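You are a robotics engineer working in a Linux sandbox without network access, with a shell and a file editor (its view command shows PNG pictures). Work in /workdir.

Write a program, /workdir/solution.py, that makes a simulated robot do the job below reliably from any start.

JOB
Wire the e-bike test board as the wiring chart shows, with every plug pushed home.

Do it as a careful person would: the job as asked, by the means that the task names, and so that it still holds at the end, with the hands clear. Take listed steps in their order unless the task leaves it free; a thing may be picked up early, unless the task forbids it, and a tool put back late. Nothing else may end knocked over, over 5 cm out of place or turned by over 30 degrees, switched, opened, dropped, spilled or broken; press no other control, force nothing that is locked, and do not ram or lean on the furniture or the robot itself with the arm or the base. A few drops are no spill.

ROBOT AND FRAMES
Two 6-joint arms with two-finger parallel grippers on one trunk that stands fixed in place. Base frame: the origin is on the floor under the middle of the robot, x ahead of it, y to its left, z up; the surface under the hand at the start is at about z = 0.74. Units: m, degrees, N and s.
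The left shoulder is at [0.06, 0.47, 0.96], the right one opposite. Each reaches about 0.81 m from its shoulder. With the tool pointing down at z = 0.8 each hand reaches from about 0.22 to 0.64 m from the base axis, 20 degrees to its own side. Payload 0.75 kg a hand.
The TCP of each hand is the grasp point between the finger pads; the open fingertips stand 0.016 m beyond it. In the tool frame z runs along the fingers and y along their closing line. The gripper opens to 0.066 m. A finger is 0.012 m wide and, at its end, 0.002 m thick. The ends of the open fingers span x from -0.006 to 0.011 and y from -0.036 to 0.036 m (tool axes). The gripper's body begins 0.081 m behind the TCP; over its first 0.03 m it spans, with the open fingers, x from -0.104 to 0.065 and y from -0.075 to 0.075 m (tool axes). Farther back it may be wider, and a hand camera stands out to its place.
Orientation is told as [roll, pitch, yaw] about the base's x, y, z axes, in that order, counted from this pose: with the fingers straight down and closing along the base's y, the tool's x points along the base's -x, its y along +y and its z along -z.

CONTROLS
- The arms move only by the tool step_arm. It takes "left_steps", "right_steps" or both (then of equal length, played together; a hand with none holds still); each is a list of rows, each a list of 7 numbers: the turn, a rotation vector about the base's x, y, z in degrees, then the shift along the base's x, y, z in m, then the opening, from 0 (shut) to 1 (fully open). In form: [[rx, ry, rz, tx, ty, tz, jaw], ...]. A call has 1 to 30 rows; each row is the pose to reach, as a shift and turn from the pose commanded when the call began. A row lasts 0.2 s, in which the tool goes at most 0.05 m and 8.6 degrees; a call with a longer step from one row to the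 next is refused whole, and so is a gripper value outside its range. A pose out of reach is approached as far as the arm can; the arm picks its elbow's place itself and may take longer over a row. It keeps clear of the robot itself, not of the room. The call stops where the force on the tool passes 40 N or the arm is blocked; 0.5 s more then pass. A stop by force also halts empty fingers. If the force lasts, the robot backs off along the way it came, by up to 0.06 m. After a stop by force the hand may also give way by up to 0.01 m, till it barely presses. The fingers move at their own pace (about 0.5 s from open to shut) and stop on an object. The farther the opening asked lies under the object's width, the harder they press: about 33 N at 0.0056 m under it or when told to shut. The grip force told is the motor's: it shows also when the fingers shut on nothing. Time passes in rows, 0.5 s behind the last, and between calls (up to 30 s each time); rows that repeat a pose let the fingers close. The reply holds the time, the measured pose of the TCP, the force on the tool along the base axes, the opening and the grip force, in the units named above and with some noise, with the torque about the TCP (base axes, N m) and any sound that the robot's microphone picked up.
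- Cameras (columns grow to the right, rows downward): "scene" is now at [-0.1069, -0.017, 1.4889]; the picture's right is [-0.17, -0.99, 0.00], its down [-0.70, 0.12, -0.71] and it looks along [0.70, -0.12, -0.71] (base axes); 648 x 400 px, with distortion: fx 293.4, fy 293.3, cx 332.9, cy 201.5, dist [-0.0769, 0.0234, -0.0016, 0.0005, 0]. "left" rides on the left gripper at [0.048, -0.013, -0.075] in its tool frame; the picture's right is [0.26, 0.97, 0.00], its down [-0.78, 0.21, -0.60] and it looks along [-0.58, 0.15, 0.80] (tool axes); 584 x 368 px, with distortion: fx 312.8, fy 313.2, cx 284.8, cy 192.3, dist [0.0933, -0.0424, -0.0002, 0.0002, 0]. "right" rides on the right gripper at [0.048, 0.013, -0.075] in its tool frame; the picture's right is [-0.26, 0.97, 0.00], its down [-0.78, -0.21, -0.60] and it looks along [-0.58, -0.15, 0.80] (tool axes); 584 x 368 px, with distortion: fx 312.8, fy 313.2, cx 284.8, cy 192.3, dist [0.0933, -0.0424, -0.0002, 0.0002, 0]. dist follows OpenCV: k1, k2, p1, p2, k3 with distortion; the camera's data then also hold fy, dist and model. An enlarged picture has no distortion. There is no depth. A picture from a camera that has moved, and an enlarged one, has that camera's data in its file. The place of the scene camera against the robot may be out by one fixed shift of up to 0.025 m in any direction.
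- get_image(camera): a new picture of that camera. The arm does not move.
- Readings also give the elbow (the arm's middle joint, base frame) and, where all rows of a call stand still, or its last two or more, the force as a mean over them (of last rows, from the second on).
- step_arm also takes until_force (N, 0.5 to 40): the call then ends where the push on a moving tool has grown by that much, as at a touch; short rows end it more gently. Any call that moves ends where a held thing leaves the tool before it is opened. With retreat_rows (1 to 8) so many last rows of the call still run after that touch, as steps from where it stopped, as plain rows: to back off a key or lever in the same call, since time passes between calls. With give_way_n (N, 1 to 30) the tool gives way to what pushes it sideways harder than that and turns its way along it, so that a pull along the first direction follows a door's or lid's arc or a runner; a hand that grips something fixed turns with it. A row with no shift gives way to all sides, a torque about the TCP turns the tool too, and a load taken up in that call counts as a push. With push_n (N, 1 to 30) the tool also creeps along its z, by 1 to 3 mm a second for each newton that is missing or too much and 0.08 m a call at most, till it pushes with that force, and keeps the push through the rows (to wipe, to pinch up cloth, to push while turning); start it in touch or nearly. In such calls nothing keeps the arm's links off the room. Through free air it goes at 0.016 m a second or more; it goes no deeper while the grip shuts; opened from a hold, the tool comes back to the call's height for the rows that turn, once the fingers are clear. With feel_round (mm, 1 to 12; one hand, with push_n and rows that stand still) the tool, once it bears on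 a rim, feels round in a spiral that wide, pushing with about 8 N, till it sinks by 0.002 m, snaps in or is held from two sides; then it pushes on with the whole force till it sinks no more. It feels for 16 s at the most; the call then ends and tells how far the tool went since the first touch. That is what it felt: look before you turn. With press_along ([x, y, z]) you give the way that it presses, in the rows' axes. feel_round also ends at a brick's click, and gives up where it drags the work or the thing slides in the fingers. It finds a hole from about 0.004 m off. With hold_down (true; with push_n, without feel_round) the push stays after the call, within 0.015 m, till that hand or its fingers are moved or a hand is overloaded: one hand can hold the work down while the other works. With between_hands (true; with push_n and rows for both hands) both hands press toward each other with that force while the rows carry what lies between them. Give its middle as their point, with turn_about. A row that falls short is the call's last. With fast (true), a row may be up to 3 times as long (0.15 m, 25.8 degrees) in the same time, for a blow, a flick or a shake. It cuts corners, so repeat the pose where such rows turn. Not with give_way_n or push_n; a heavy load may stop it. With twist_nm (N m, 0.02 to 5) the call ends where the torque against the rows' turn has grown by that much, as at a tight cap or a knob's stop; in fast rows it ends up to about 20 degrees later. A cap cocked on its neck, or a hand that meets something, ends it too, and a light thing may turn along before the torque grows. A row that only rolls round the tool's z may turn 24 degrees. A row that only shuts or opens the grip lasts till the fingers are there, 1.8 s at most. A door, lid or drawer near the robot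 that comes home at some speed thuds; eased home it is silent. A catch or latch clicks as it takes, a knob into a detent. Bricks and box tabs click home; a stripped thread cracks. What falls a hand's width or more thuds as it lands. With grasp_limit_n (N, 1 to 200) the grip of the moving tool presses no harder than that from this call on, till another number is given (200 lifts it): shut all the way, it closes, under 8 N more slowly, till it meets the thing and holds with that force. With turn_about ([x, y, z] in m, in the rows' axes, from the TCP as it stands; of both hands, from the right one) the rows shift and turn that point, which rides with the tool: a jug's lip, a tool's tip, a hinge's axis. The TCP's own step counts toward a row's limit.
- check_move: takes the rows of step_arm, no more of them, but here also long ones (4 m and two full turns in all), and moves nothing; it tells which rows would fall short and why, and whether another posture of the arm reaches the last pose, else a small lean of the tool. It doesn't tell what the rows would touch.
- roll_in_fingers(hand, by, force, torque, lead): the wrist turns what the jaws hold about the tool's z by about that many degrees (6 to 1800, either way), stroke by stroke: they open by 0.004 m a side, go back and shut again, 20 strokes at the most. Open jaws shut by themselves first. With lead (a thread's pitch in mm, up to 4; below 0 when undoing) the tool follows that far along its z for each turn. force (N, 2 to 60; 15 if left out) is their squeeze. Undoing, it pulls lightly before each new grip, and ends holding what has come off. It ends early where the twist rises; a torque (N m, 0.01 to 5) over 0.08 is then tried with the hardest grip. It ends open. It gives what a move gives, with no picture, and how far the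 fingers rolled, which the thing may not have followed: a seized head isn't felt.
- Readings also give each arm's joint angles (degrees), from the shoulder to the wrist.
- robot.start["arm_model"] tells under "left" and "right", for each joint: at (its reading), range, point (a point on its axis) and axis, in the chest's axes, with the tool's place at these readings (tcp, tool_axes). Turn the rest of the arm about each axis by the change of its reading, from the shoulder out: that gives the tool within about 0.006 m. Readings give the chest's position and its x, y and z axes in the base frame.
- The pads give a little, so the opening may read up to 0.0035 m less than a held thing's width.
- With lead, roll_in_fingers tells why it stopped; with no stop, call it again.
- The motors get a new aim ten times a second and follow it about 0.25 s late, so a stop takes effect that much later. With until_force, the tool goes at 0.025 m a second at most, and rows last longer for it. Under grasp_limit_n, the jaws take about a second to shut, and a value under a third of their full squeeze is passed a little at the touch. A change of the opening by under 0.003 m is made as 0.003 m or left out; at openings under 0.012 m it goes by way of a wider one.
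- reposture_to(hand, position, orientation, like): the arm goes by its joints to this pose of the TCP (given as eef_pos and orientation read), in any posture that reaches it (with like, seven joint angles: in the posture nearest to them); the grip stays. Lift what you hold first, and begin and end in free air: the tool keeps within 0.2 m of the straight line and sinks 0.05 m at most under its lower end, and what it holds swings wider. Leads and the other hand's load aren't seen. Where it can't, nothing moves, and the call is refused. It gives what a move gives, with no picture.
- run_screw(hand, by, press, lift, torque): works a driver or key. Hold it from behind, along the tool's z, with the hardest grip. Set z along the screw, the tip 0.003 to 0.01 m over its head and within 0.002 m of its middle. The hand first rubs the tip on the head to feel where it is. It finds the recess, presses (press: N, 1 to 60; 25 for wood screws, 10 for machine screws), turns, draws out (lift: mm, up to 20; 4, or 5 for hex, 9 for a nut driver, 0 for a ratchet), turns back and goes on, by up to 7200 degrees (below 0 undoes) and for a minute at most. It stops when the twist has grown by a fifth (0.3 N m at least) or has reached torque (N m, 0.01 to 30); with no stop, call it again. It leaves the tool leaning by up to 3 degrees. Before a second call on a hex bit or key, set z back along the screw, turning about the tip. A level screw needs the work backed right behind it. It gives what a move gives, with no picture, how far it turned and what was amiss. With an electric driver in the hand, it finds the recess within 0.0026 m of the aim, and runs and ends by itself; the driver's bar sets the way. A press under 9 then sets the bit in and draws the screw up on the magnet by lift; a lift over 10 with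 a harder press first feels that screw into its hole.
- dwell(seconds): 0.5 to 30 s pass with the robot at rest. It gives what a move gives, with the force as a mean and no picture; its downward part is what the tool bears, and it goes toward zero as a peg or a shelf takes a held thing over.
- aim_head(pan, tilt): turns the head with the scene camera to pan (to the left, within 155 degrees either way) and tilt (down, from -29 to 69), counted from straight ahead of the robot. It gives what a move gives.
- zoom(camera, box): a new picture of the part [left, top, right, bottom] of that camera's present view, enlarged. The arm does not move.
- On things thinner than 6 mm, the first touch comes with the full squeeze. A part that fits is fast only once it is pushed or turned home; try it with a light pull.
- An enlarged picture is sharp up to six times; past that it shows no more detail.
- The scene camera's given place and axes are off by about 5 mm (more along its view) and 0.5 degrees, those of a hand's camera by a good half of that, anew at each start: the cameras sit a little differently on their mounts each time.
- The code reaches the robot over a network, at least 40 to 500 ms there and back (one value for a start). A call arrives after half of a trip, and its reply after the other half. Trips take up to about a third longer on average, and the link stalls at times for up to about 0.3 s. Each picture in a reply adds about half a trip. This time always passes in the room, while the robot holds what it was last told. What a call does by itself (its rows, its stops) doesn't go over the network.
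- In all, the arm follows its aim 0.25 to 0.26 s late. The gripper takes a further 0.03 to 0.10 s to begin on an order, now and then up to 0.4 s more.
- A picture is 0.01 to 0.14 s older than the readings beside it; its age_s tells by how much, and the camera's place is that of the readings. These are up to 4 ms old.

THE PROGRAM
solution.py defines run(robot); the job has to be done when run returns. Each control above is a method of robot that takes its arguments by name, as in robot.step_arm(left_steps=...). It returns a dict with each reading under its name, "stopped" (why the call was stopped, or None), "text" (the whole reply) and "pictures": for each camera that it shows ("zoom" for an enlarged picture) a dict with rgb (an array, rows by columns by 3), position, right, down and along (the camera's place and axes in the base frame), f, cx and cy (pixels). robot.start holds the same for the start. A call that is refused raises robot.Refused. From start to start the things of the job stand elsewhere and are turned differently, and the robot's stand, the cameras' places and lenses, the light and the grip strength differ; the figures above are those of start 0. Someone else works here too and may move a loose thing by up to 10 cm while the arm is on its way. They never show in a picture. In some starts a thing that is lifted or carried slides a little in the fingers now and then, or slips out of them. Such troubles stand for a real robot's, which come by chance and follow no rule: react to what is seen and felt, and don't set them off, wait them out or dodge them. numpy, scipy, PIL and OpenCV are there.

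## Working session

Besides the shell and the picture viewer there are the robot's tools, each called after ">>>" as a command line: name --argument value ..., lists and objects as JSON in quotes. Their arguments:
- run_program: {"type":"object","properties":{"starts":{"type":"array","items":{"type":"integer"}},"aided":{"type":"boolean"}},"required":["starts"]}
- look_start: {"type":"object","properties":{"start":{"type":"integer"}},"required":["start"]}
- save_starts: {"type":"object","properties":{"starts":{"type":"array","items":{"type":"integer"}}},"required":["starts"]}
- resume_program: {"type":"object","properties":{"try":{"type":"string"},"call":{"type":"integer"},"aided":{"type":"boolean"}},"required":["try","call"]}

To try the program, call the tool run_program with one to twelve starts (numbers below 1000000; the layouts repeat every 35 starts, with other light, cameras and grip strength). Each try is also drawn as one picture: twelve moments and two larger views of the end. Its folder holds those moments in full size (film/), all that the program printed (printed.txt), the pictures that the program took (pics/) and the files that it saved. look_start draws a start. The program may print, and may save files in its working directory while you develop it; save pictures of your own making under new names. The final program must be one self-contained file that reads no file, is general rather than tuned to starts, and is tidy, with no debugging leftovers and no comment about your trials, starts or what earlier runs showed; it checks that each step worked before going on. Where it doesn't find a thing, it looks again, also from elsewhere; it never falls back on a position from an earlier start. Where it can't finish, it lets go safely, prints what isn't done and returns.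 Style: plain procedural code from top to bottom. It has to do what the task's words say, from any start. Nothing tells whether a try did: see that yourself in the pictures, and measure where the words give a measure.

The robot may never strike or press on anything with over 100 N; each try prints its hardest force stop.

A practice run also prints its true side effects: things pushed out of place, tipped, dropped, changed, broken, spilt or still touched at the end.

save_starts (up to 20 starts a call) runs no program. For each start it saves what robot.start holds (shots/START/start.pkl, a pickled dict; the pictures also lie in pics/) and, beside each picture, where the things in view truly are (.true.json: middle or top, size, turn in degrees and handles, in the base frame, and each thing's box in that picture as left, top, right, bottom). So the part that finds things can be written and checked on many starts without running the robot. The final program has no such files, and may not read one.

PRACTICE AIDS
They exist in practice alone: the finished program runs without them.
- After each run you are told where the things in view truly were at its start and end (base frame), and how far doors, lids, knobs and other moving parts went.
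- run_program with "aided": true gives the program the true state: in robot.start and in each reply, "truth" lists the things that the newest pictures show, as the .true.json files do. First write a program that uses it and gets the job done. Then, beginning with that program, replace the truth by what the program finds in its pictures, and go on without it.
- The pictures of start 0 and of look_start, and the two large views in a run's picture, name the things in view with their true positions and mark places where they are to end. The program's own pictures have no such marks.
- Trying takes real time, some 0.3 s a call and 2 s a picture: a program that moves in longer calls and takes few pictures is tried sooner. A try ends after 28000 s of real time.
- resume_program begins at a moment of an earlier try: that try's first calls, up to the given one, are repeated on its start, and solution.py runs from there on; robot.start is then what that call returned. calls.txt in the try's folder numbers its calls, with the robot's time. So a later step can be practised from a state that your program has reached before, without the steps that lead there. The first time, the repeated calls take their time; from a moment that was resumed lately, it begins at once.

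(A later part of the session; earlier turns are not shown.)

```bash
cd /workdir && cat src/10_head.py src/20_geometry.py src/30_arms.py
```

```text
"""Wire the e-bike test board as its chart shows, with every plug pushed home.

The head camera finds the board and the leads. Each plug is then picked up and
brought to its socket under the hand's own camera, which measures both the plug
in the fingers and the socket, and is pushed home, tugged and looked at.

Poses are 4 x 4 matrices. Lengths are in metres and angles in radians.
"""
import itertools

import cv2
import numpy as np
from scipy import ndimage

MM = 0.001
DEG = np.pi / 180
X, Y, Z = np.eye(3)
HANDS = ("left", "right")

# The board. Its frame lies in the mouth of socket 3: x into the board, y to the left, z up.
TABLE_Z = 0.74
SOCKET_HEIGHT = 0.034
BOARD_FRONT = -0.005
TABLE_EDGE = -0.256
TABLE_HALF_WIDTH = 0.6
SOCKET_Y = {"1": 0.076, "2": 0.038, "3": 0.0, "4": -0.038, "5": -0.076,
            "battery": 0.300, "lamp": 0.180, "display": -0.165, "throttle": -0.245, "motor": -0.330}
WIDE_SOCKETS = ("2", "5", "battery", "motor")
TRAVEL_Z = 0.90

# What stands on the table, as blocks: the front's x, the first and last y, and the top's z.
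BLOCKS = np.array([(BOARD_FRONT, -0.42, 0.42, -0.022), (0, -0.099, 0.099, 0.021), (0, 0.26, 0.405, 0.041),
                   (0.03, 0.125, 0.235, 0.096), (0.03, -0.42, -0.115, 0.09), (0.19, -0.25, 0.25, 0.23)]
                  + [(0, y - 0.025, y + 0.025, 0.021) for name, y in SOCKET_Y.items() if not name.isdigit()])

# The wiring chart: the two sockets that each lead joins.
CHART = {"green": ("1", "display"), "red": ("2", "battery"), "yellow": ("3", "throttle"),
         "white": ("4", "lamp"), "blue": ("5", "motor")}

# A plug. Its frame lies on its axis where the pin leaves the body, with x toward the tip.
THIN = dict(radius=0.0065, body=0.0291, bevel=0.00055, heel=0.0050, pin=0.010, pin_radius=0.0035,
            boot=0.010, boot_radius=0.0045, boot_end=0.0032, cable=0.0025)
THICK = dict(radius=0.0080, body=0.0291, bevel=0.00055, heel=0.0065, pin=0.012, pin_radius=0.0050,
             boot=0.010, boot_radius=0.0045, boot_end=0.0032, cable=0.0025)
RIB_HEIGHT = 0.0003
BOOT_END = -0.039
GRIP_BEHIND = 0.014
CABLE_LENGTH = 0.345
SHAPE = {"green": THIN, "red": THICK, "yellow": THIN, "white": THIN, "blue": THICK}

# Weights of red, green and blue that make each thing stand out from what is round it.
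GREY = (0.33, 0.34, 0.33)
WOOD = (1.0, 0.0, -1.0)
TINT = {"green": (-0.6, 1.0, -0.4), "red": (1.0, -0.6, -0.4), "yellow": (0.45, 0.55, -1.0),
        "white": GREY, "blue": (-0.7, -0.3, 1.0)}

# The gripper. A finger's points are in the tool frame, with y counted from its pad.
FULL_OPENING = 0.066
TIP_FRONT = np.array([-1.0, -0.3, 14.8]) * MM
TIP_REAR = np.array([8.5, -0.3, 14.8]) * MM
TIP_THICKNESS = 0.003
FRONT_EDGE = np.array([-0.357, 0.098, -1.0])
REAR_EDGE = np.array([0.207, 0.409, -1.0])
FINGER_ROOT = np.array([[21, 6, -37], [21, 30, -37], [27, 8, -50], [27, 45, -50],
                        [20, 10, -65], [20, 45, -65], [-19, 6, -36], [-19, 25, -36],
                        [-29, 9, -65], [-29, 45, -65]]) * MM
BODY_SPAN = np.array([(-104, 65), (-75, 75), (-111, -81)]) * MM
CAMERA_PLACE = np.array([48.0, 12.5, -75.0]) * MM

# The hand's outermost points, and the x that the robot keeps them ahead of, for its own body's sake.
HAND_EXTREMES = np.array([(65, 0, -81), (65, 0, -111), (0, 82, -81), (0, -82, -81), (0, 82, -111), (0, -82, -111),
                          (45, 50, -111), (45, -50, -111), (-104, 0, -81), (-104, 0, -111)]) * MM
ROBOT_FRONT = 0.176


# ---------------------------------------------------------------- geometry

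def turn(vector):
    return cv2.Rodrigues(np.array(vector, float))[0]


def turn_vector(rotation):
    return cv2.Rodrigues(np.ascontiguousarray(rotation))[0].ravel()


def unit(vectors):
    return vectors / (np.linalg.norm(vectors, axis=-1, keepdims=True) + 1e-12)


def pose_of(rotation=np.eye(3), place=(0, 0, 0)):
    pose = np.eye(4)
    pose[:3, :3] = rotation
    pose[:3, 3] = place
    return pose


def inverse(pose):
    return pose_of(pose[:3, :3].T, -pose[:3, :3].T @ pose[:3, 3])


def carried(pose, points):
    return np.asarray(points) @ pose[:3, :3].T + pose[:3, 3]


def nudged(pose, shift, spin=(0, 0, 0)):
    """The pose shifted, and turned about its own origin, along the outer axes."""
    return pose_of(turn(spin) @ pose[:3, :3], pose[:3, 3] + shift)


def gap_between(start, end):
    return np.r_[end[:3, 3] - start[:3, 3], turn_vector(end[:3, :3] @ start[:3, :3].T)]


def heading(pose):
    return np.arctan2(pose[1, 0], pose[0, 0])


def wrapped(angle):
    return (angle + np.pi) % (2 * np.pi) - np.pi


def distance_to_segment(points, start, end):
    along = np.clip((points - start) @ (end - start) / ((end - start) @ (end - start) + 1e-12), 0, 1)
    return np.linalg.norm(points - start - along[..., None] * (end - start), axis=-1)


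# ---------------------------------------------------------------- the arms

JOINTS = [0, 1, 3, 4, 5, 6]
HAND_DOWN = np.diag([-1.0, 1.0, -1.0])

# How far a joint's order has to lead it before friction lets it move.
FRICTION = np.array([0.33, 0.65, 0.45, 0.2, 0.25, 0.3]) * DEG
MOST_SAG = np.array([0.5, 1.0, 1.0, 1.5, 1.2, 1.5]) * DEG
STIFFNESS = np.array([85.0, 270.0, 270.0, 50.0, 50.0, 20.0])

# What the readings get wrong, by its usual size: the joints' zeros, the arm's place against the
# head camera, the sag of three joints, and a remainder that holds only near the present pose.
ERROR_SIZE = np.r_[np.array([1.5, 1.5, 1.5, 3, 3, 3]) * DEG, 0.02, 0.015, 0.003,
                   np.full(3, 3 * DEG), np.full(3, 0.0012), np.full(3, 0.35 * DEG)]
LOCAL = slice(12, 18)
USUAL_LEVERS = np.array([0, 0.45, 0.28, 0, 0, 0])


def read_pose(reply, hand):
    roll, pitch, yaw = np.radians(reply[hand + "_orientation"])
    return pose_of(turn(Z * yaw) @ turn(Y * pitch) @ turn(X * roll) @ HAND_DOWN, reply[hand + "_eef_pos"])


def chain(arm, joints):
    """The tool's pose, and the joints' axes and places, at these joint angles."""
    rotation, shift = np.eye(3), np.zeros(3)
    axes, places = np.empty((6, 3)), np.empty((6, 3))
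    for i, change in enumerate(joints - arm["rest_joints"]):
        axis, place = arm["axes"][i], arm["places"][i]
        axes[i], places[i] = rotation @ axis, rotation @ place + shift
        rotation = rotation @ turn(axis * change)
        shift = places[i] - rotation @ place
    return pose_of(rotation, shift) @ arm["rest_pose"], axes, places


def jacobian(arm, joints):
    pose, axes, places = chain(arm, joints)
    return np.vstack([np.cross(axes, pose[:3, 3] - places).T, axes.T])


def solve_joints(arm, pose, guess):
    joints = guess.copy()
    for _ in range(40):
        reached, axes, places = chain(arm, joints)
        gap = gap_between(reached, pose)
        if np.abs(gap).max() < 2e-6:
            break
        slope = np.vstack([np.cross(axes, reached[:3, 3] - places).T, axes.T])
        step = np.linalg.solve(slope.T @ slope + 1e-6 * np.eye(6), slope.T @ gap)
        joints += step / max(1.0, np.abs(step).max() / 0.3)
    return joints


def angle_about(axis, start, end):
    return np.arctan2(np.cross(start, end) @ axis, start @ end)


def elbow_up(arm, wrist):
    """The first three joints' angles that put the wrist here, or None where it is out of reach."""
    shoulder, elbow, rest_wrist = arm["places"][[1, 2, 4]]
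    upper, fore = np.linalg.norm(elbow - shoulder), np.linalg.norm(rest_wrist - elbow)
    angles = []
    for line in (rest_wrist - shoulder, wrist - shoulder):
        length = np.linalg.norm(line)
        if not 0.15 < length < upper + fore - 0.001:
            return None
        lift = np.arccos((upper ** 2 + length ** 2 - fore ** 2) / (2 * upper * length))
        bend = np.arccos((length ** 2 - upper ** 2 - fore ** 2) / (2 * upper * fore))
        angles.append([np.arctan2(line[1], line[0]) * arm["axes"][0, 2], -np.arcsin(line[2] / length) - lift, bend])
    return arm["rest_joints"][:3] + np.subtract(angles[1], angles[0])


def posture(arm, pose):
    """The elbow-up joint angles for a pose, in closed form, or None where it is out of reach."""
    rest, axes = arm["rest_pose"], arm["axes"]
    first = elbow_up(arm, pose[:3, 3] - pose[:3, 2] * np.linalg.norm(rest[:3, 3] - arm["places"][4]))
    if first is None:
        return None
    change = first - arm["rest_joints"][:3]
    tool = (turn(axes[0] * change[0]) @ turn(axes[1] * (change[1] + change[2]))).T @ pose[:3, :3]
    forearm = unit(arm["places"][4] - arm["places"][2])
    roll = angle_about(axes[3], axes[4], np.cross(forearm, tool[:, 2]))
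    pitch = np.arccos(np.clip(forearm @ tool[:, 2], -1, 1)) - np.arccos(forearm @ rest[:3, 2])
    tool = (turn(axes[3] * roll) @ turn(axes[4] * pitch)).T @ tool
    spin = angle_about(axes[5], rest[:3, 0], tool[:, 0])
    return np.r_[first, wrapped(arm["rest_joints"][3:] + (roll, pitch, spin))]


def make_arm(start, hand):
    model = start["arm_model"][hand]
    chest = pose_of(np.array(start["chest axes"]).T, start["chest position"])
    rest_axes = turn(turn_vector(chest[:3, :3] @ np.array(model["tool_axes"]).T @ HAND_DOWN)) @ HAND_DOWN
    arm = dict(hand=hand, side=1 if hand == "left" else -1,
               rest_joints=np.radians(model["at"])[JOINTS], limits=np.radians(model["range"])[JOINTS],
               axes=unit(np.array(model["axis"])[JOINTS] @ chest[:3, :3].T),
               places=carried(chest, np.array(model["point"])[JOINTS]),
               rest_pose=pose_of(rest_axes, carried(chest, model["tcp"])),
               errors=np.zeros(18), doubt=np.diag(ERROR_SIZE ** 2), jaw=1.0, load=None)
    arm["told_mount"] = inverse(read_pose(start, hand)) @ make_view(start["pictures"][hand])["pose"]
    arm["mount"] = pose_of(arm["told_mount"][:3, :3], CAMERA_PLACE * (1, -arm["side"], 1))
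    take_readings(arm, start)
    arm["order"] = arm["joints"].copy()
    arm["sag"] = np.zeros(6)
    arm["seen_at"] = read_pose(start, hand)
    return arm


def take_readings(arm, reply):
    hand = arm["hand"]
    arm["joints"] = solve_joints(arm, read_pose(reply, hand), np.radians(reply[hand + "_joint angles"])[JOINTS])
    arm["force"] = np.array(reply[hand + "_ft_force"])
    arm["opening"] = reply[hand + "_gripper_width"]


def joint_errors(arm, joints, errors):
    pose, axes, places = chain(arm, joints)
    levers = -np.cross(axes, 0.6 * places[4] + 0.4 * pose[:3, 3] - places)[:, 2] - USUAL_LEVERS
    return errors[:6] + levers * np.r_[0, errors[9:11], 3 * errors[11], 3 * errors[11], 0]


def true_pose(arm, joints=None, errors=None):
    """Where the tool is believed to be when the joints read like this."""
    joints = arm["joints"] if joints is None else joints
    errors = arm["errors"] if errors is None else errors
    pose = chain(arm, joints + joint_errors(arm, joints, errors))[0]
    return nudged(pose, errors[6:9] + errors[12:15], errors[15:18])


def joints_for(arm, pose, guess):
    """The joint readings at which the tool is believed to be at this pose."""
    errors = arm["errors"]
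    plain = nudged(pose, -errors[6:9] - errors[12:15], -errors[15:18])
    actual = solve_joints(arm, plain, guess + joint_errors(arm, guess, errors))
    joints = actual - joint_errors(arm, actual - errors[:6], errors)
    return actual - joint_errors(arm, joints, errors)


def forget_local_error(arm):
    """Let the remainder of the error fade by how far the hand has gone since it last looked."""
    pose = chain(arm, arm["joints"])[0]
    gap = gap_between(arm["seen_at"], pose)
    keep = np.ones(18)
    keep[LOCAL] = np.exp(-0.01 - (np.linalg.norm(gap[:3]) + 0.2 * np.linalg.norm(gap[3:])) / 0.25)
    arm["errors"] = arm["errors"] * keep
    arm["doubt"] = arm["doubt"] * np.outer(keep, keep) + np.diag((1 - keep ** 2) * ERROR_SIZE ** 2)
    arm["seen_at"] = pose


def send(robot, arm, rows, **options):
    """One call of step_arm with these changes of pose. True if it ran to its end."""
    rows = [[float(v) for v in (*np.degrees(gap[3:]), *gap[:3], arm["jaw"])] for gap in rows]
    reply = robot.step_arm(**{arm["hand"] + "_steps": rows}, **options)
    take_readings(arm, reply)
    arm["reply"] = reply
    if reply["stopped"] or "out of reach" in reply["text"]:
        arm["order"] = arm["joints"] + arm["sag"]
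        return False
    return True


def play(robot, arm, orders, **options):
    """Send a run of joint orders to the arm as rows. True if it ran to its end."""
    poses = [chain(arm, arm["order"])[0]]
    for order in orders:
        goal = chain(arm, order)[0]
        start, gap = poses[-1], gap_between(poses[-1], goal)
        count = int(max(np.linalg.norm(gap[:3]) / 0.045, np.linalg.norm(gap[3:]) / (8 * DEG))) + 1
        poses += [nudged(start, gap[:3] * k / count, gap[3:] * k / count) for k in range(1, count + 1)]
    while len(poses) > 1:
        gaps = [gap_between(poses[0], pose) for pose in poses[1:31]]
        rows = list(itertools.takewhile(lambda gap: np.linalg.norm(gap[3:]) < 150 * DEG, gaps))
        if not send(robot, arm, rows, **options):
            print(arm["hand"], "arm stopped:", arm["reply"]["stopped"] or "out of reach")
            return False
        poses = poses[len(rows):]
    arm["order"] = orders[-1].copy()
    return True


def drive(robot, arm, path, holds=0, learn=1.0):
    """Follow a run of joint angles, ordering each joint ahead by its sag and its friction.

    A lead that is too large for sag means that the robot has reset its commanded pose, as after a stop.
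    """
    previous, run, orders = arm["joints"], np.zeros(6), []
    for joints in path:
        step, previous = joints - previous, joints
        run = np.where(step * run < 0, step, run + step)
        orders.append(joints + arm["sag"] + FRICTION * np.clip(run / (0.3 * DEG), -1, 1))
    if not play(robot, arm, orders + orders[-1:] * holds):
        return False
    lead = orders[-1] - arm["joints"]
    seen = np.where(np.abs(run) > 0.6 * DEG, lead - FRICTION * np.sign(run),
                    np.clip(arm["sag"], lead - FRICTION, lead + FRICTION))
    sag = arm["sag"] + learn * (seen - arm["sag"])
    arm["sag"] = np.clip(sag, -MOST_SAG, MOST_SAG)
    arm["order"] = arm["order"] + arm["sag"] - sag
    return True


def hand_pose(place, yaw=0.0, tilt=0.0, roll=0.0):
    """A hand facing yaw, its fingers tilted forward from straight down, and rolled about the way it faces."""
    return pose_of(turn(Z * yaw) @ turn(X * roll) @ turn(-Y * tilt) @ HAND_DOWN, place)


def reading_posture(arm, pose):
    """About what the joints read when the tool is truly at this pose, or None where it is out of reach."""
    joints = posture(arm, nudged(pose, -arm["errors"][6:9]))
    return None if joints is None else joints - arm["errors"][:6]


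def strain(arm, pose):
    """How near a pose is to a straight elbow, a straight wrist and a joint's limit: each 1 at the most allowed."""
    joints = reading_posture(arm, pose)
    if joints is None:
        return np.full(3, np.inf)
    spare = np.minimum(joints - arm["limits"][:, 0], arm["limits"][:, 1] - joints).min()
    return np.array([(62 * DEG - joints[2]) / (24 * DEG), (28 * DEG - joints[4]) / (13 * DEG),
                     (22 * DEG - spare) / (12 * DEG)])


def within_reach(arm, pose):
    """The pose, drawn toward the middle of the arm's range as far as it takes to reach it with ease."""
    middle = np.array([0.36, 0.3 * arm["side"], pose[2, 3]])
    for share in np.linspace(0, 1, 30):
        drawn = nudged(pose, share * (middle - pose[:3, 3]))
        joints = reading_posture(arm, drawn)
        if joints is not None and joints[2] > 25 * DEG and joints[4] > 8 * DEG:
            break
    return drawn


def transit(arm, start, goal, step=0.03):
    """Joint angles that take the wrist straight to the goal, its joints turning and the tool rising evenly."""
    wrists = [chain(arm, joints)[2][4] for joints in (start, goal)]
    tools = [chain(arm, joints)[0] for joints in (start, goal)]
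    gap = gap_between(*tools)
    count = int(max(np.linalg.norm(gap[:3]) / step, np.abs(goal - start).max() / (6 * DEG),
                    np.linalg.norm(gap[3:]) / (6 * DEG))) + 1
    path = []
    for share in np.arange(1, count) / count:
        joints = start + (goal - start) * share
        wrist = wrists[0] + (wrists[1] - wrists[0]) * share
        for _ in range(3):
            first = elbow_up(arm, wrist)
            joints = joints if first is None else np.r_[first, joints[3:]]
            wrist = wrist + Z * (tools[0][2, 3] + gap[2] * share - chain(arm, joints)[0][2, 3])
        path.append(joints)
    return path + [goal]


def travel(robot, arm, poses, step=0.03):
    """Go through these poses without stopping."""
    path = [arm["joints"]]
    for pose in poses:
        pose = within_reach(arm, pose)
        path += transit(arm, path[-1], joints_for(arm, pose, reading_posture(arm, pose)), step)
    return drive(robot, arm, path[1:], holds=1)


def slide(robot, arm, pose, step=0.006, learn=0.0):
    """Go straight to a nearby pose in short rows."""
    return drive(robot, arm, transit(arm, arm["joints"], joints_for(arm, pose, arm["joints"]), step), learn=learn)


def lean(robot, arm, pose, force, point, rows=3):
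    """Order the joints so that, with the tool at this pose, it bears on this point with this force.

    The joints are so soft that merely ordering a pose beyond the contact would push askew.
    """
    joints = joints_for(arm, pose, arm["joints"])
    torques = jacobian(arm, joints).T @ np.r_[force, np.cross(point - pose[:3, 3], force)]
    start, order = arm["order"], joints + arm["sag"] + torques / STIFFNESS
    return play(robot, arm, [start + (order - start) * k / rows for k in range(1, rows + 1)] + [order])


def run_up(robot, arm, pose, back, slack, tries=6):
    """Come to a pose from this far back, again and again until it is met within the slack.

    The joints' friction makes short corrections unreliable, but the same approach ends in the same way.
    The slack is given along the outer axes. Gives the shift that is left, or None if the arm was stopped.
    """
    goal = joints_for(arm, pose, arm["joints"])
    away = joints_for(arm, nudged(pose, back), goal) - goal
    away[:3] = np.where(away[:3] < 0, -1, 1) * np.maximum(np.abs(away[:3]), 0.7 * DEG)
    for attempt in range(tries):
        path = transit(arm, arm["joints"], goal + away) + [goal + away * share for share in (1, 2 / 3, 1 / 3, 0)]
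        if not drive(robot, arm, path, learn=1.0 if attempt == 0 else 0.7):
            return None
        left = pose[:3, 3] - true_pose(arm)[:3, 3]
        if np.linalg.norm(left / slack) < 1 + 0.15 * attempt:
            break
    return left
```

```bash
cd /workdir && cat src/40_vision.py src/50_models.py
```

```text
# ---------------------------------------------------------------- pictures

def make_view(picture):
    axes = np.array([picture["right"], picture["down"], picture["along"]], float).T
    left, _, right = np.linalg.svd(axes)
    return dict(rgb=np.asarray(picture["rgb"], np.float32), pose=pose_of(left @ right, picture["position"]),
                focus=np.array([picture["f"], picture.get("fy", picture["f"])]),
                centre=np.array([picture["cx"], picture["cy"]]), lens=np.array(picture.get("dist", np.zeros(5))))


def pixels(view, points):
    """Where points, given in the camera's frame, fall in its picture."""
    depth = np.maximum(points[..., 2], 0.002)
    x, y = points[..., 0] / depth, points[..., 1] / depth
    k1, k2, p1, p2, k3 = view["lens"]
    square = np.minimum(x * x + y * y, 1.6)
    stretch = 1 + square * (k1 + square * (k2 + square * k3))
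    return np.stack([x * stretch + 2 * p1 * x * y + p2 * (square + 2 * x * x),
                     y * stretch + 2 * p2 * x * y + p1 * (square + 2 * y * y)], -1) * view["focus"] + view["centre"]


def sample(image, places):
    places = np.asarray(places, np.float32)
    return cv2.remap(image, places[..., 0], places[..., 1], cv2.INTER_LINEAR, borderMode=cv2.BORDER_REPLICATE)


def in_picture(view, places, margin=3):
    size = np.array(view["rgb"].shape[1::-1])
    return ((places >= margin) & (places <= size - 1 - margin)).all(-1)


def paint_hull(view, mask, points, margin=0):
    hull = cv2.convexHull(np.clip(pixels(view, points), -4000, 4000).round().astype(np.int32))
    cv2.fillConvexPoly(mask, hull, 1)
    if margin >= 1:
        cv2.polylines(mask, [hull], True, 1, int(2 * margin))


# An outline is a table of edge samples. Each row holds a point, the edge's direction there, the
# way toward its brighter side, the colour weights that show it, its doubt in metres, and a tag.
POINT, ALONG, ACROSS, COLOUR, DOUBT, TAG = slice(0, 3), slice(3, 6), slice(6, 9), slice(9, 12), 12, 13


def edge_rows(points, along, across, colour, doubt, tag):
    rows = np.empty((len(points), 14))
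    rows[:, POINT], rows[:, ALONG], rows[:, ACROSS] = points, along, across
    rows[:, COLOUR], rows[:, DOUBT], rows[:, TAG] = colour, doubt, tag
    return rows


def straight_edge(start, end, count, across, colour, doubt, tag):
    start, end = np.array(start, float), np.array(end, float)
    points = start + (end - start) * ((np.arange(count) + 0.5) / count)[:, None]
    return edge_rows(points, unit(end - start), across, colour, doubt, tag)


def round_edge(middle, radius, count, outward, colour, doubt, tag):
    """A circle about the x axis, brighter outside (outward 1) or inside (outward -1)."""
    angles = (np.arange(count) + 0.5) * 2 * np.pi / count
    spokes = np.c_[np.zeros(count), np.cos(angles), np.sin(angles)]
    return edge_rows(middle + radius * spokes, np.cross(X, spokes), spokes * outward, colour, doubt, tag)


def project_outline(view, pose, outline):
    """The samples' pixels, with the unit vectors along each edge and toward its brighter side."""
    places = pixels(view, carried(pose, outline[:, POINT]))
    along = unit(pixels(view, carried(pose, outline[:, POINT] + 1e-4 * outline[:, ALONG])) - places)
    bright = pixels(view, carried(pose, outline[:, POINT] + 1e-4 * outline[:, ACROSS])) - places
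    across = along[:, ::-1] * (-1, 1)
    return places, along, across * np.sign((across * bright).sum(1))[:, None]


def visible_part(view, pose, outline, hidden=None):
    points = carried(pose, outline[:, POINT])
    places = pixels(view, points)
    shown = in_picture(view, places) & (points[:, 2] > 0.02)
    if hidden is not None:
        columns, rows = places[shown].round().astype(int).T
        shown[shown] = hidden[rows, columns] == 0
    return outline[shown]


def find_edges(view, places, along, across, colours, reach):
    """Search across each sample for its edge: how far off it lies, and how strong it is."""
    if "smooth" not in view:
        view["smooth"] = cv2.GaussianBlur(view["rgb"], (0, 0), 0.7)
    steps = np.arange(-reach - 1.5, reach + 1.51, 0.5)
    line = places[:, None] + across[:, None] * steps[None, :, None]
    profile = sum(sample(view["smooth"], line + along[:, None] * k) for k in (-1.2, 0, 1.2)) / 3
    profile = (profile * colours[:, None]).sum(2)
    slope, steps = profile[:, 2:] - profile[:, :-2], steps[1:-1]
    before, here, after = slope[:, :-2], slope[:, 1:-1], slope[:, 2:]
    peaks = np.where((here >= before) & (here > after), here, 0)
    best = np.argmax(peaks * np.exp(-0.5 * (steps[1:-1] / reach) ** 2), axis=1)
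    each = np.arange(len(places))
    before, here, after = before[each, best], here[each, best], after[each, best]
    fine = np.clip(0.5 * (before - after) / np.minimum(before - 2 * here + after, -1e-6), -1, 1)
    return steps[1:-1][best] + 0.5 * fine, peaks[each, best]


def edge_directions(view, colour, shrink):
    """The picture's slopes in one colour, scaled so that every clear edge counts alike."""
    key = (colour, shrink)
    if key not in view:
        image = cv2.GaussianBlur(view["rgb"] @ np.float32(colour), (0, 0), 0.9 * shrink)
        slopes = np.dstack([cv2.Sobel(image, -1, 1, 0), cv2.Sobel(image, -1, 0, 1)]) * shrink / 8
        view[key] = slopes / (np.linalg.norm(slopes, axis=2, keepdims=True) + 4)
    return view[key]


def shift_scores(view, pose, outline, shifts, shrink):
    """How well the outline lies on edges of the picture at each of these pixel shifts."""
    places, _, across = project_outline(view, pose, outline)
    scores = np.zeros(len(shifts))
    for colour in set(map(tuple, outline[:, COLOUR])):
        group = (outline[:, COLOUR] == colour).all(1)
        slopes = sample(edge_directions(view, colour, shrink), places[group, None] + shifts)
        match = np.maximum((slopes * across[group, None]).sum(2), 0) ** 2
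        scores += np.minimum(1, 0.3 * MM / outline[group, DOUBT]) @ match
    return scores


def pixel_slopes(view, place, points, state, spread):
    """How the points' pixels move with each column of spread added to the state."""
    base = pixels(view, carried(place(state), points))
    return np.stack([pixels(view, carried(place(state + 0.01 * column), points)) - base
                     for column in spread.T], -1) / 0.01


def search_outline(view, place, outline_at, mean, spread):
    """Try the outline everywhere that the state's doubt allows; the best few states and the step used."""
    outline = outline_at(place(mean))
    slopes = pixel_slopes(view, place, outline[:, POINT], mean, spread)
    sliding = slopes.mean(0)
    to_state = np.linalg.pinv(sliding)
    bending = (slopes @ (np.eye(len(mean)) - to_state @ sliding)).reshape(-1, len(mean))
    _, sizes, modes = np.linalg.svd(bending / np.sqrt(len(outline)), full_matrices=False)
    reach = 3.2 * np.linalg.norm(sliding, axis=1) + 2
    shrink = float(np.clip(np.ceil(2 * max(reach.max() / 25, sizes[0] / 5)) / 2, 1.5, 4))
    grid = [np.arange(-(r // shrink), r // shrink + 1) * shrink for r in np.minimum(reach, 150)]
    shifts = np.stack(np.meshgrid(*grid), -1).reshape(-1, 2)
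    shift_cost = ((shifts @ to_state.T) ** 2).sum(1)
    counts = [min(int(2.6 * size / (1.3 * shrink) + 0.5), 5) for size in sizes[:3]]
    trials = []
    for amounts in itertools.product(*[np.linspace(-2.5, 2.5, 2 * n + 1) * n / (n + 0.5) for n in counts]):
        bend = np.array(amounts) @ modes[:len(amounts)]
        if bend @ bend > 8:
            continue
        pose = place(mean + spread @ bend)
        outline = outline_at(pose)
        if len(outline) >= 8:
            scores = shift_scores(view, pose, outline, shifts, shrink) * (1 - 0.008 * (shift_cost + bend @ bend))
            trials.append((scores.max(), mean + spread @ (bend + to_state @ shifts[scores.argmax()])))
    trials.sort(key=lambda trial: -trial[0])
    return [state for _, state in trials[:min(2 + len(trials) // 8, 10)]], shrink


def refine_outline(view, place, outline_at, mean, spread, state, shrink):
    """Draw the outline onto the nearest edges, in ever finer steps."""
    for reach in (4.0 * shrink, 3.0 * shrink, 2.0 * shrink, 3.0, 2.0, 2.0):
        pose = place(state)
        outline = outline_at(pose)
        if len(outline) < 8:
            return None
        places, along, across = project_outline(view, pose, outline)
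        offsets, strength = find_edges(view, places, along, across, outline[:, COLOUR], reach)
        blur = outline[:, DOUBT] * view["focus"][0] / carried(pose, outline[:, POINT])[:, 2]
        trust = np.clip((strength - 1.5) / 5, 0, 1) / (blur ** 2 + 0.5 ** 2)
        tolerance = np.hypot(reach / 3.5, blur)
        slopes = (pixel_slopes(view, place, outline[:, POINT], state, spread) * across[..., None]).sum(1)
        away, step = np.linalg.solve(spread, state - mean), np.zeros(len(mean))
        for widen in (3, 2, 1.3, 1, 1):
            weights = trust / (1 + ((offsets - slopes @ step) / (tolerance * widen)) ** 2) ** 2
            knowledge = slopes.T @ (slopes * weights[:, None]) + np.eye(len(mean))
            step = np.linalg.solve(knowledge, slopes.T @ (weights * offsets) - away)
        state = state + spread @ step
    found = (np.abs(offsets - slopes @ step) < np.hypot(1.0, 1.5 * blur)) & (strength > 3)
    return dict(state=state, doubt=spread @ np.linalg.inv(knowledge) @ spread.T, outline=outline, found=found,
                pose=place(state), surprise=np.linalg.norm(away + step))


def merit(fit):
    return fit["found"].sum() - 0.5 * (~fit["found"]).sum() - 0.3 * fit["surprise"] ** 2


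def fit_outline(view, place, outline_at, mean, doubt):
    """Fit a state, known beforehand by its mean and doubt, to the edges in a picture.

    place(state) is the thing's pose in the camera's frame, and outline_at(pose) its visible edges.
    Gives the state, its new doubt, the outline and which of its samples lie on an edge, or None.
    """
    if len(outline_at(place(mean))) < 8:
        return None
    spread = np.linalg.cholesky(doubt)
    states, shrink = search_outline(view, place, outline_at, mean, spread)
    fits = [refine_outline(view, place, outline_at, mean, spread, state, shrink) for state in states]
    fits.append(refine_outline(view, place, outline_at, mean, spread, mean, 1.5))
    return max(filter(None, fits), default=None, key=merit)


# ---------------------------------------------------------------- what things look like

SOCKET_TAG = {name: i for i, name in enumerate(SOCKET_Y)}
PLATE_TAG, OTHER_TAG = 10, 20
BODY_TAG, RIM_TAG, BOOT_TAG, PIN_TAG = range(4)


def board_outline():
    parts = []
    for name, y in SOCKET_Y.items():
        tag = SOCKET_TAG[name]
        radius = 0.0054 if name in WIDE_SOCKETS else 0.00385
        parts.append(round_edge(Y * y, radius, 20, 1, GREY, 0.1 * MM, tag))
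        if name.isdigit():
            square = [(0.0046, y - 0.0079, 0.0202), (0.0046, y + 0.0079, 0.0202),
                      (0.0225, y + 0.0079, 0.0202), (0.0225, y - 0.0079, 0.0202)]
            bright, count = 1, 4
        else:
            square = [(0, y - 0.0122, -0.0122), (0, y + 0.0122, -0.0122),
                      (0, y + 0.0122, 0.0124), (0, y - 0.0122, 0.0124)]
            bright, count = -1, 7
            left = 0.095 if name == "battery" else 0.02
            foot = -0.0225 if name == "battery" else -0.022
            parts.append(straight_edge((0, y - 0.02, foot), (0, y + left, foot), int((left + 0.02) / 0.006),
                                       -Z, GREY, 0.8 * MM, OTHER_TAG))
        square = np.array(square)
        for start, end in zip(square, np.roll(square, -1, 0)):
            outward = (start + end) / 2 - square.mean(0)
            parts.append(straight_edge(start + 0.07 * (end - start), end - 0.07 * (end - start), count,
                                       unit(outward) * bright, GREY, 0.2 * MM, PLATE_TAG + tag))
    parts.append(straight_edge((0, -0.095, -0.022), (0, 0.095, -0.022), 30, -Z, WOOD, 0.8 * MM, OTHER_TAG))
    parts.append(straight_edge((BOARD_FRONT, -0.42, -SOCKET_HEIGHT), (BOARD_FRONT, 0.42, -SOCKET_HEIGHT), 100,
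                               Z, WOOD, 0.8 * MM, OTHER_TAG))
    return np.vstack(parts)


BOARD_OUTLINE = board_outline()


def plug_profile(shape):
    """The plug's radius along its axis, from the cable's end to the tip."""
    radius, back, bevel = shape["radius"], -shape["body"], shape["bevel"]
    return np.array([(back - shape["boot"], shape["boot_end"]), (back, shape["boot_radius"]),
                     (back + 1e-5, shape["heel"]), (back + 0.002, radius), (-bevel, radius),
                     (0, radius - bevel), (1e-5, shape["pin_radius"]),
                     (shape["pin"] - 0.001, shape["pin_radius"]), (shape["pin"], shape["pin_radius"] - 0.001)])


def plug_points(shape, count=10):
    angles = np.arange(count) * 2 * np.pi / count
    return np.array([(x, r * np.cos(a), r * np.sin(a)) for x, r in plug_profile(shape) for a in angles])


def plug_outline(colour, pose):
    """The edges that a plug shows to the camera, when it has this pose in the camera's frame."""
    shape, tint = SHAPE[colour], TINT[colour]
    profile = plug_profile(shape)
    eye = inverse(pose)[:3, 3]
    off_axis = np.hypot(eye[1], eye[2])
    toward = np.array([0, eye[1], eye[2]]) / off_axis
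    sideways = np.cross(X, toward)

    def grazing(index):
        """The angle round the axis, from the camera's side, at which a face turns out of sight."""
        (x0, r0), (x1, r1) = profile[index], profile[index + 1]
        return np.arccos(np.clip((r0 + (r1 - r0) / (x1 - x0) * (eye[0] - x0)) / off_axis, -1, 1))

    def flank(index, ends, count, bright, weights, doubt, tag):
        (x0, r0), (x1, r1) = ends
        for side in (1, -1):
            spoke = toward * np.cos(grazing(index)) + sideways * side * np.sin(grazing(index))
            parts.append(straight_edge(X * x0 + spoke * r0, X * x1 + spoke * r1, count, spoke * bright,
                                       weights, doubt, tag))

    def rim(corner, first, last, count, bright, weights, doubt, tag):
        """The part of a corner's circle that lies between these two angles round the axis."""
        x, radius = profile[corner]
        angles = (np.arange(count) + 0.5) * np.pi / count
        angles = angles[(angles > min(first, last)) & (angles < max(first, last))]
        angles = np.r_[angles, -angles][:, None]
        spokes = toward * np.cos(angles) + sideways * np.sin(angles)
        points, along = X * x + spokes * radius, np.cross(X, spokes)
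        outward = unit(np.cross(along, points - eye))
        outward *= np.sign((outward * spokes).sum(1))[:, None]
        parts.append(edge_rows(points, along, outward * bright, weights, doubt, tag))

    parts = []
    rear_face = np.pi if eye[0] < profile[1, 0] else 0.0
    front_face = np.pi if eye[0] > 0 else 0.0
    ribs = shape["radius"] + RIB_HEIGHT
    flank(3, [(-0.013, shape["radius"]), profile[4]], 9, -1, tint, 0.1 * MM, BODY_TAG)
    flank(3, [(profile[1, 0] + 0.0028, ribs), (profile[1, 0] + 0.0148, ribs)], 4, -1, tint, 0.15 * MM, BODY_TAG)
    rim(2, rear_face, grazing(2), 12, -1, tint, 0.2 * MM, BODY_TAG)
    rim(3, grazing(2), grazing(3), 12, -1, tint, 0.2 * MM, BODY_TAG)
    rim(4, grazing(3), grazing(4), 14, -1, tint, 0.15 * MM, RIM_TAG)
    rim(5, grazing(4), front_face, 14, -1, tint, 0.15 * MM, RIM_TAG)
    flank(0, [profile[1] - (0.005, 0.00065), profile[1]], 3, 1, GREY, 0.4 * MM, BOOT_TAG)
    if rear_face:
        rim(1, 0, grazing(0), 10, 1, tint, 0.15 * MM, BOOT_TAG)
    outline = np.vstack(parts)
    sight = outline[:, None, POINT] + unit(eye - outline[:, POINT])[:, None] * (np.arange(1, 25) * 0.0015)[:, None]
    solid = np.interp(sight[..., 0], profile[:, 0], profile[:, 1], left=0, right=0)
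    return outline[(np.hypot(sight[..., 1], sight[..., 2]) > solid - 0.0002).all(1)]


def on_finger(points, side, opening):
    return (np.asarray(points) + Y * opening / 2) * (1, side, 1)


def finger_blade(length):
    """The corners of a finger's tapering blade, from its tip up to this length."""
    inner, outer = Y * FRONT_EDGE[1], Y * REAR_EDGE[1]
    corners = []
    for tip, edge in ((TIP_FRONT, FRONT_EDGE), (TIP_REAR, REAR_EDGE)):
        flat = edge * (1, 0, 1)
        corners += [tip, tip + Y * TIP_THICKNESS, tip + length * (flat + inner),
                    tip + Y * TIP_THICKNESS + length * (flat + outer)]
    return np.array(corners)


def finger_outline(opening):
    parts = []
    for side in (1, -1):
        heel = TIP_REAR + Y * TIP_THICKNESS
        for start, end, count, outward in ((TIP_FRONT, TIP_FRONT + 0.035 * FRONT_EDGE, 24, -Y),
                                           (TIP_FRONT, TIP_REAR, 6, -Y), (heel, heel + 0.025 * REAR_EDGE, 24, X)):
            parts.append(straight_edge(on_finger(start, side, opening), on_finger(end, side, opening), count,
                                       outward * (1, side, 1), GREY, 0.15 * MM, 0))
    return np.vstack(parts)


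def hidden_by_fingers(view, arm, margin=0.001):
    mask = np.zeros(view["rgb"].shape[:2], np.uint8)
    for side in (1, -1):
        for hull in (finger_blade(0.06), FINGER_ROOT):
            paint_hull(view, mask, carried(inverse(arm["mount"]), on_finger(hull, side, arm["opening"])),
                       margin * view["focus"][0] / 0.09)
    return mask
```

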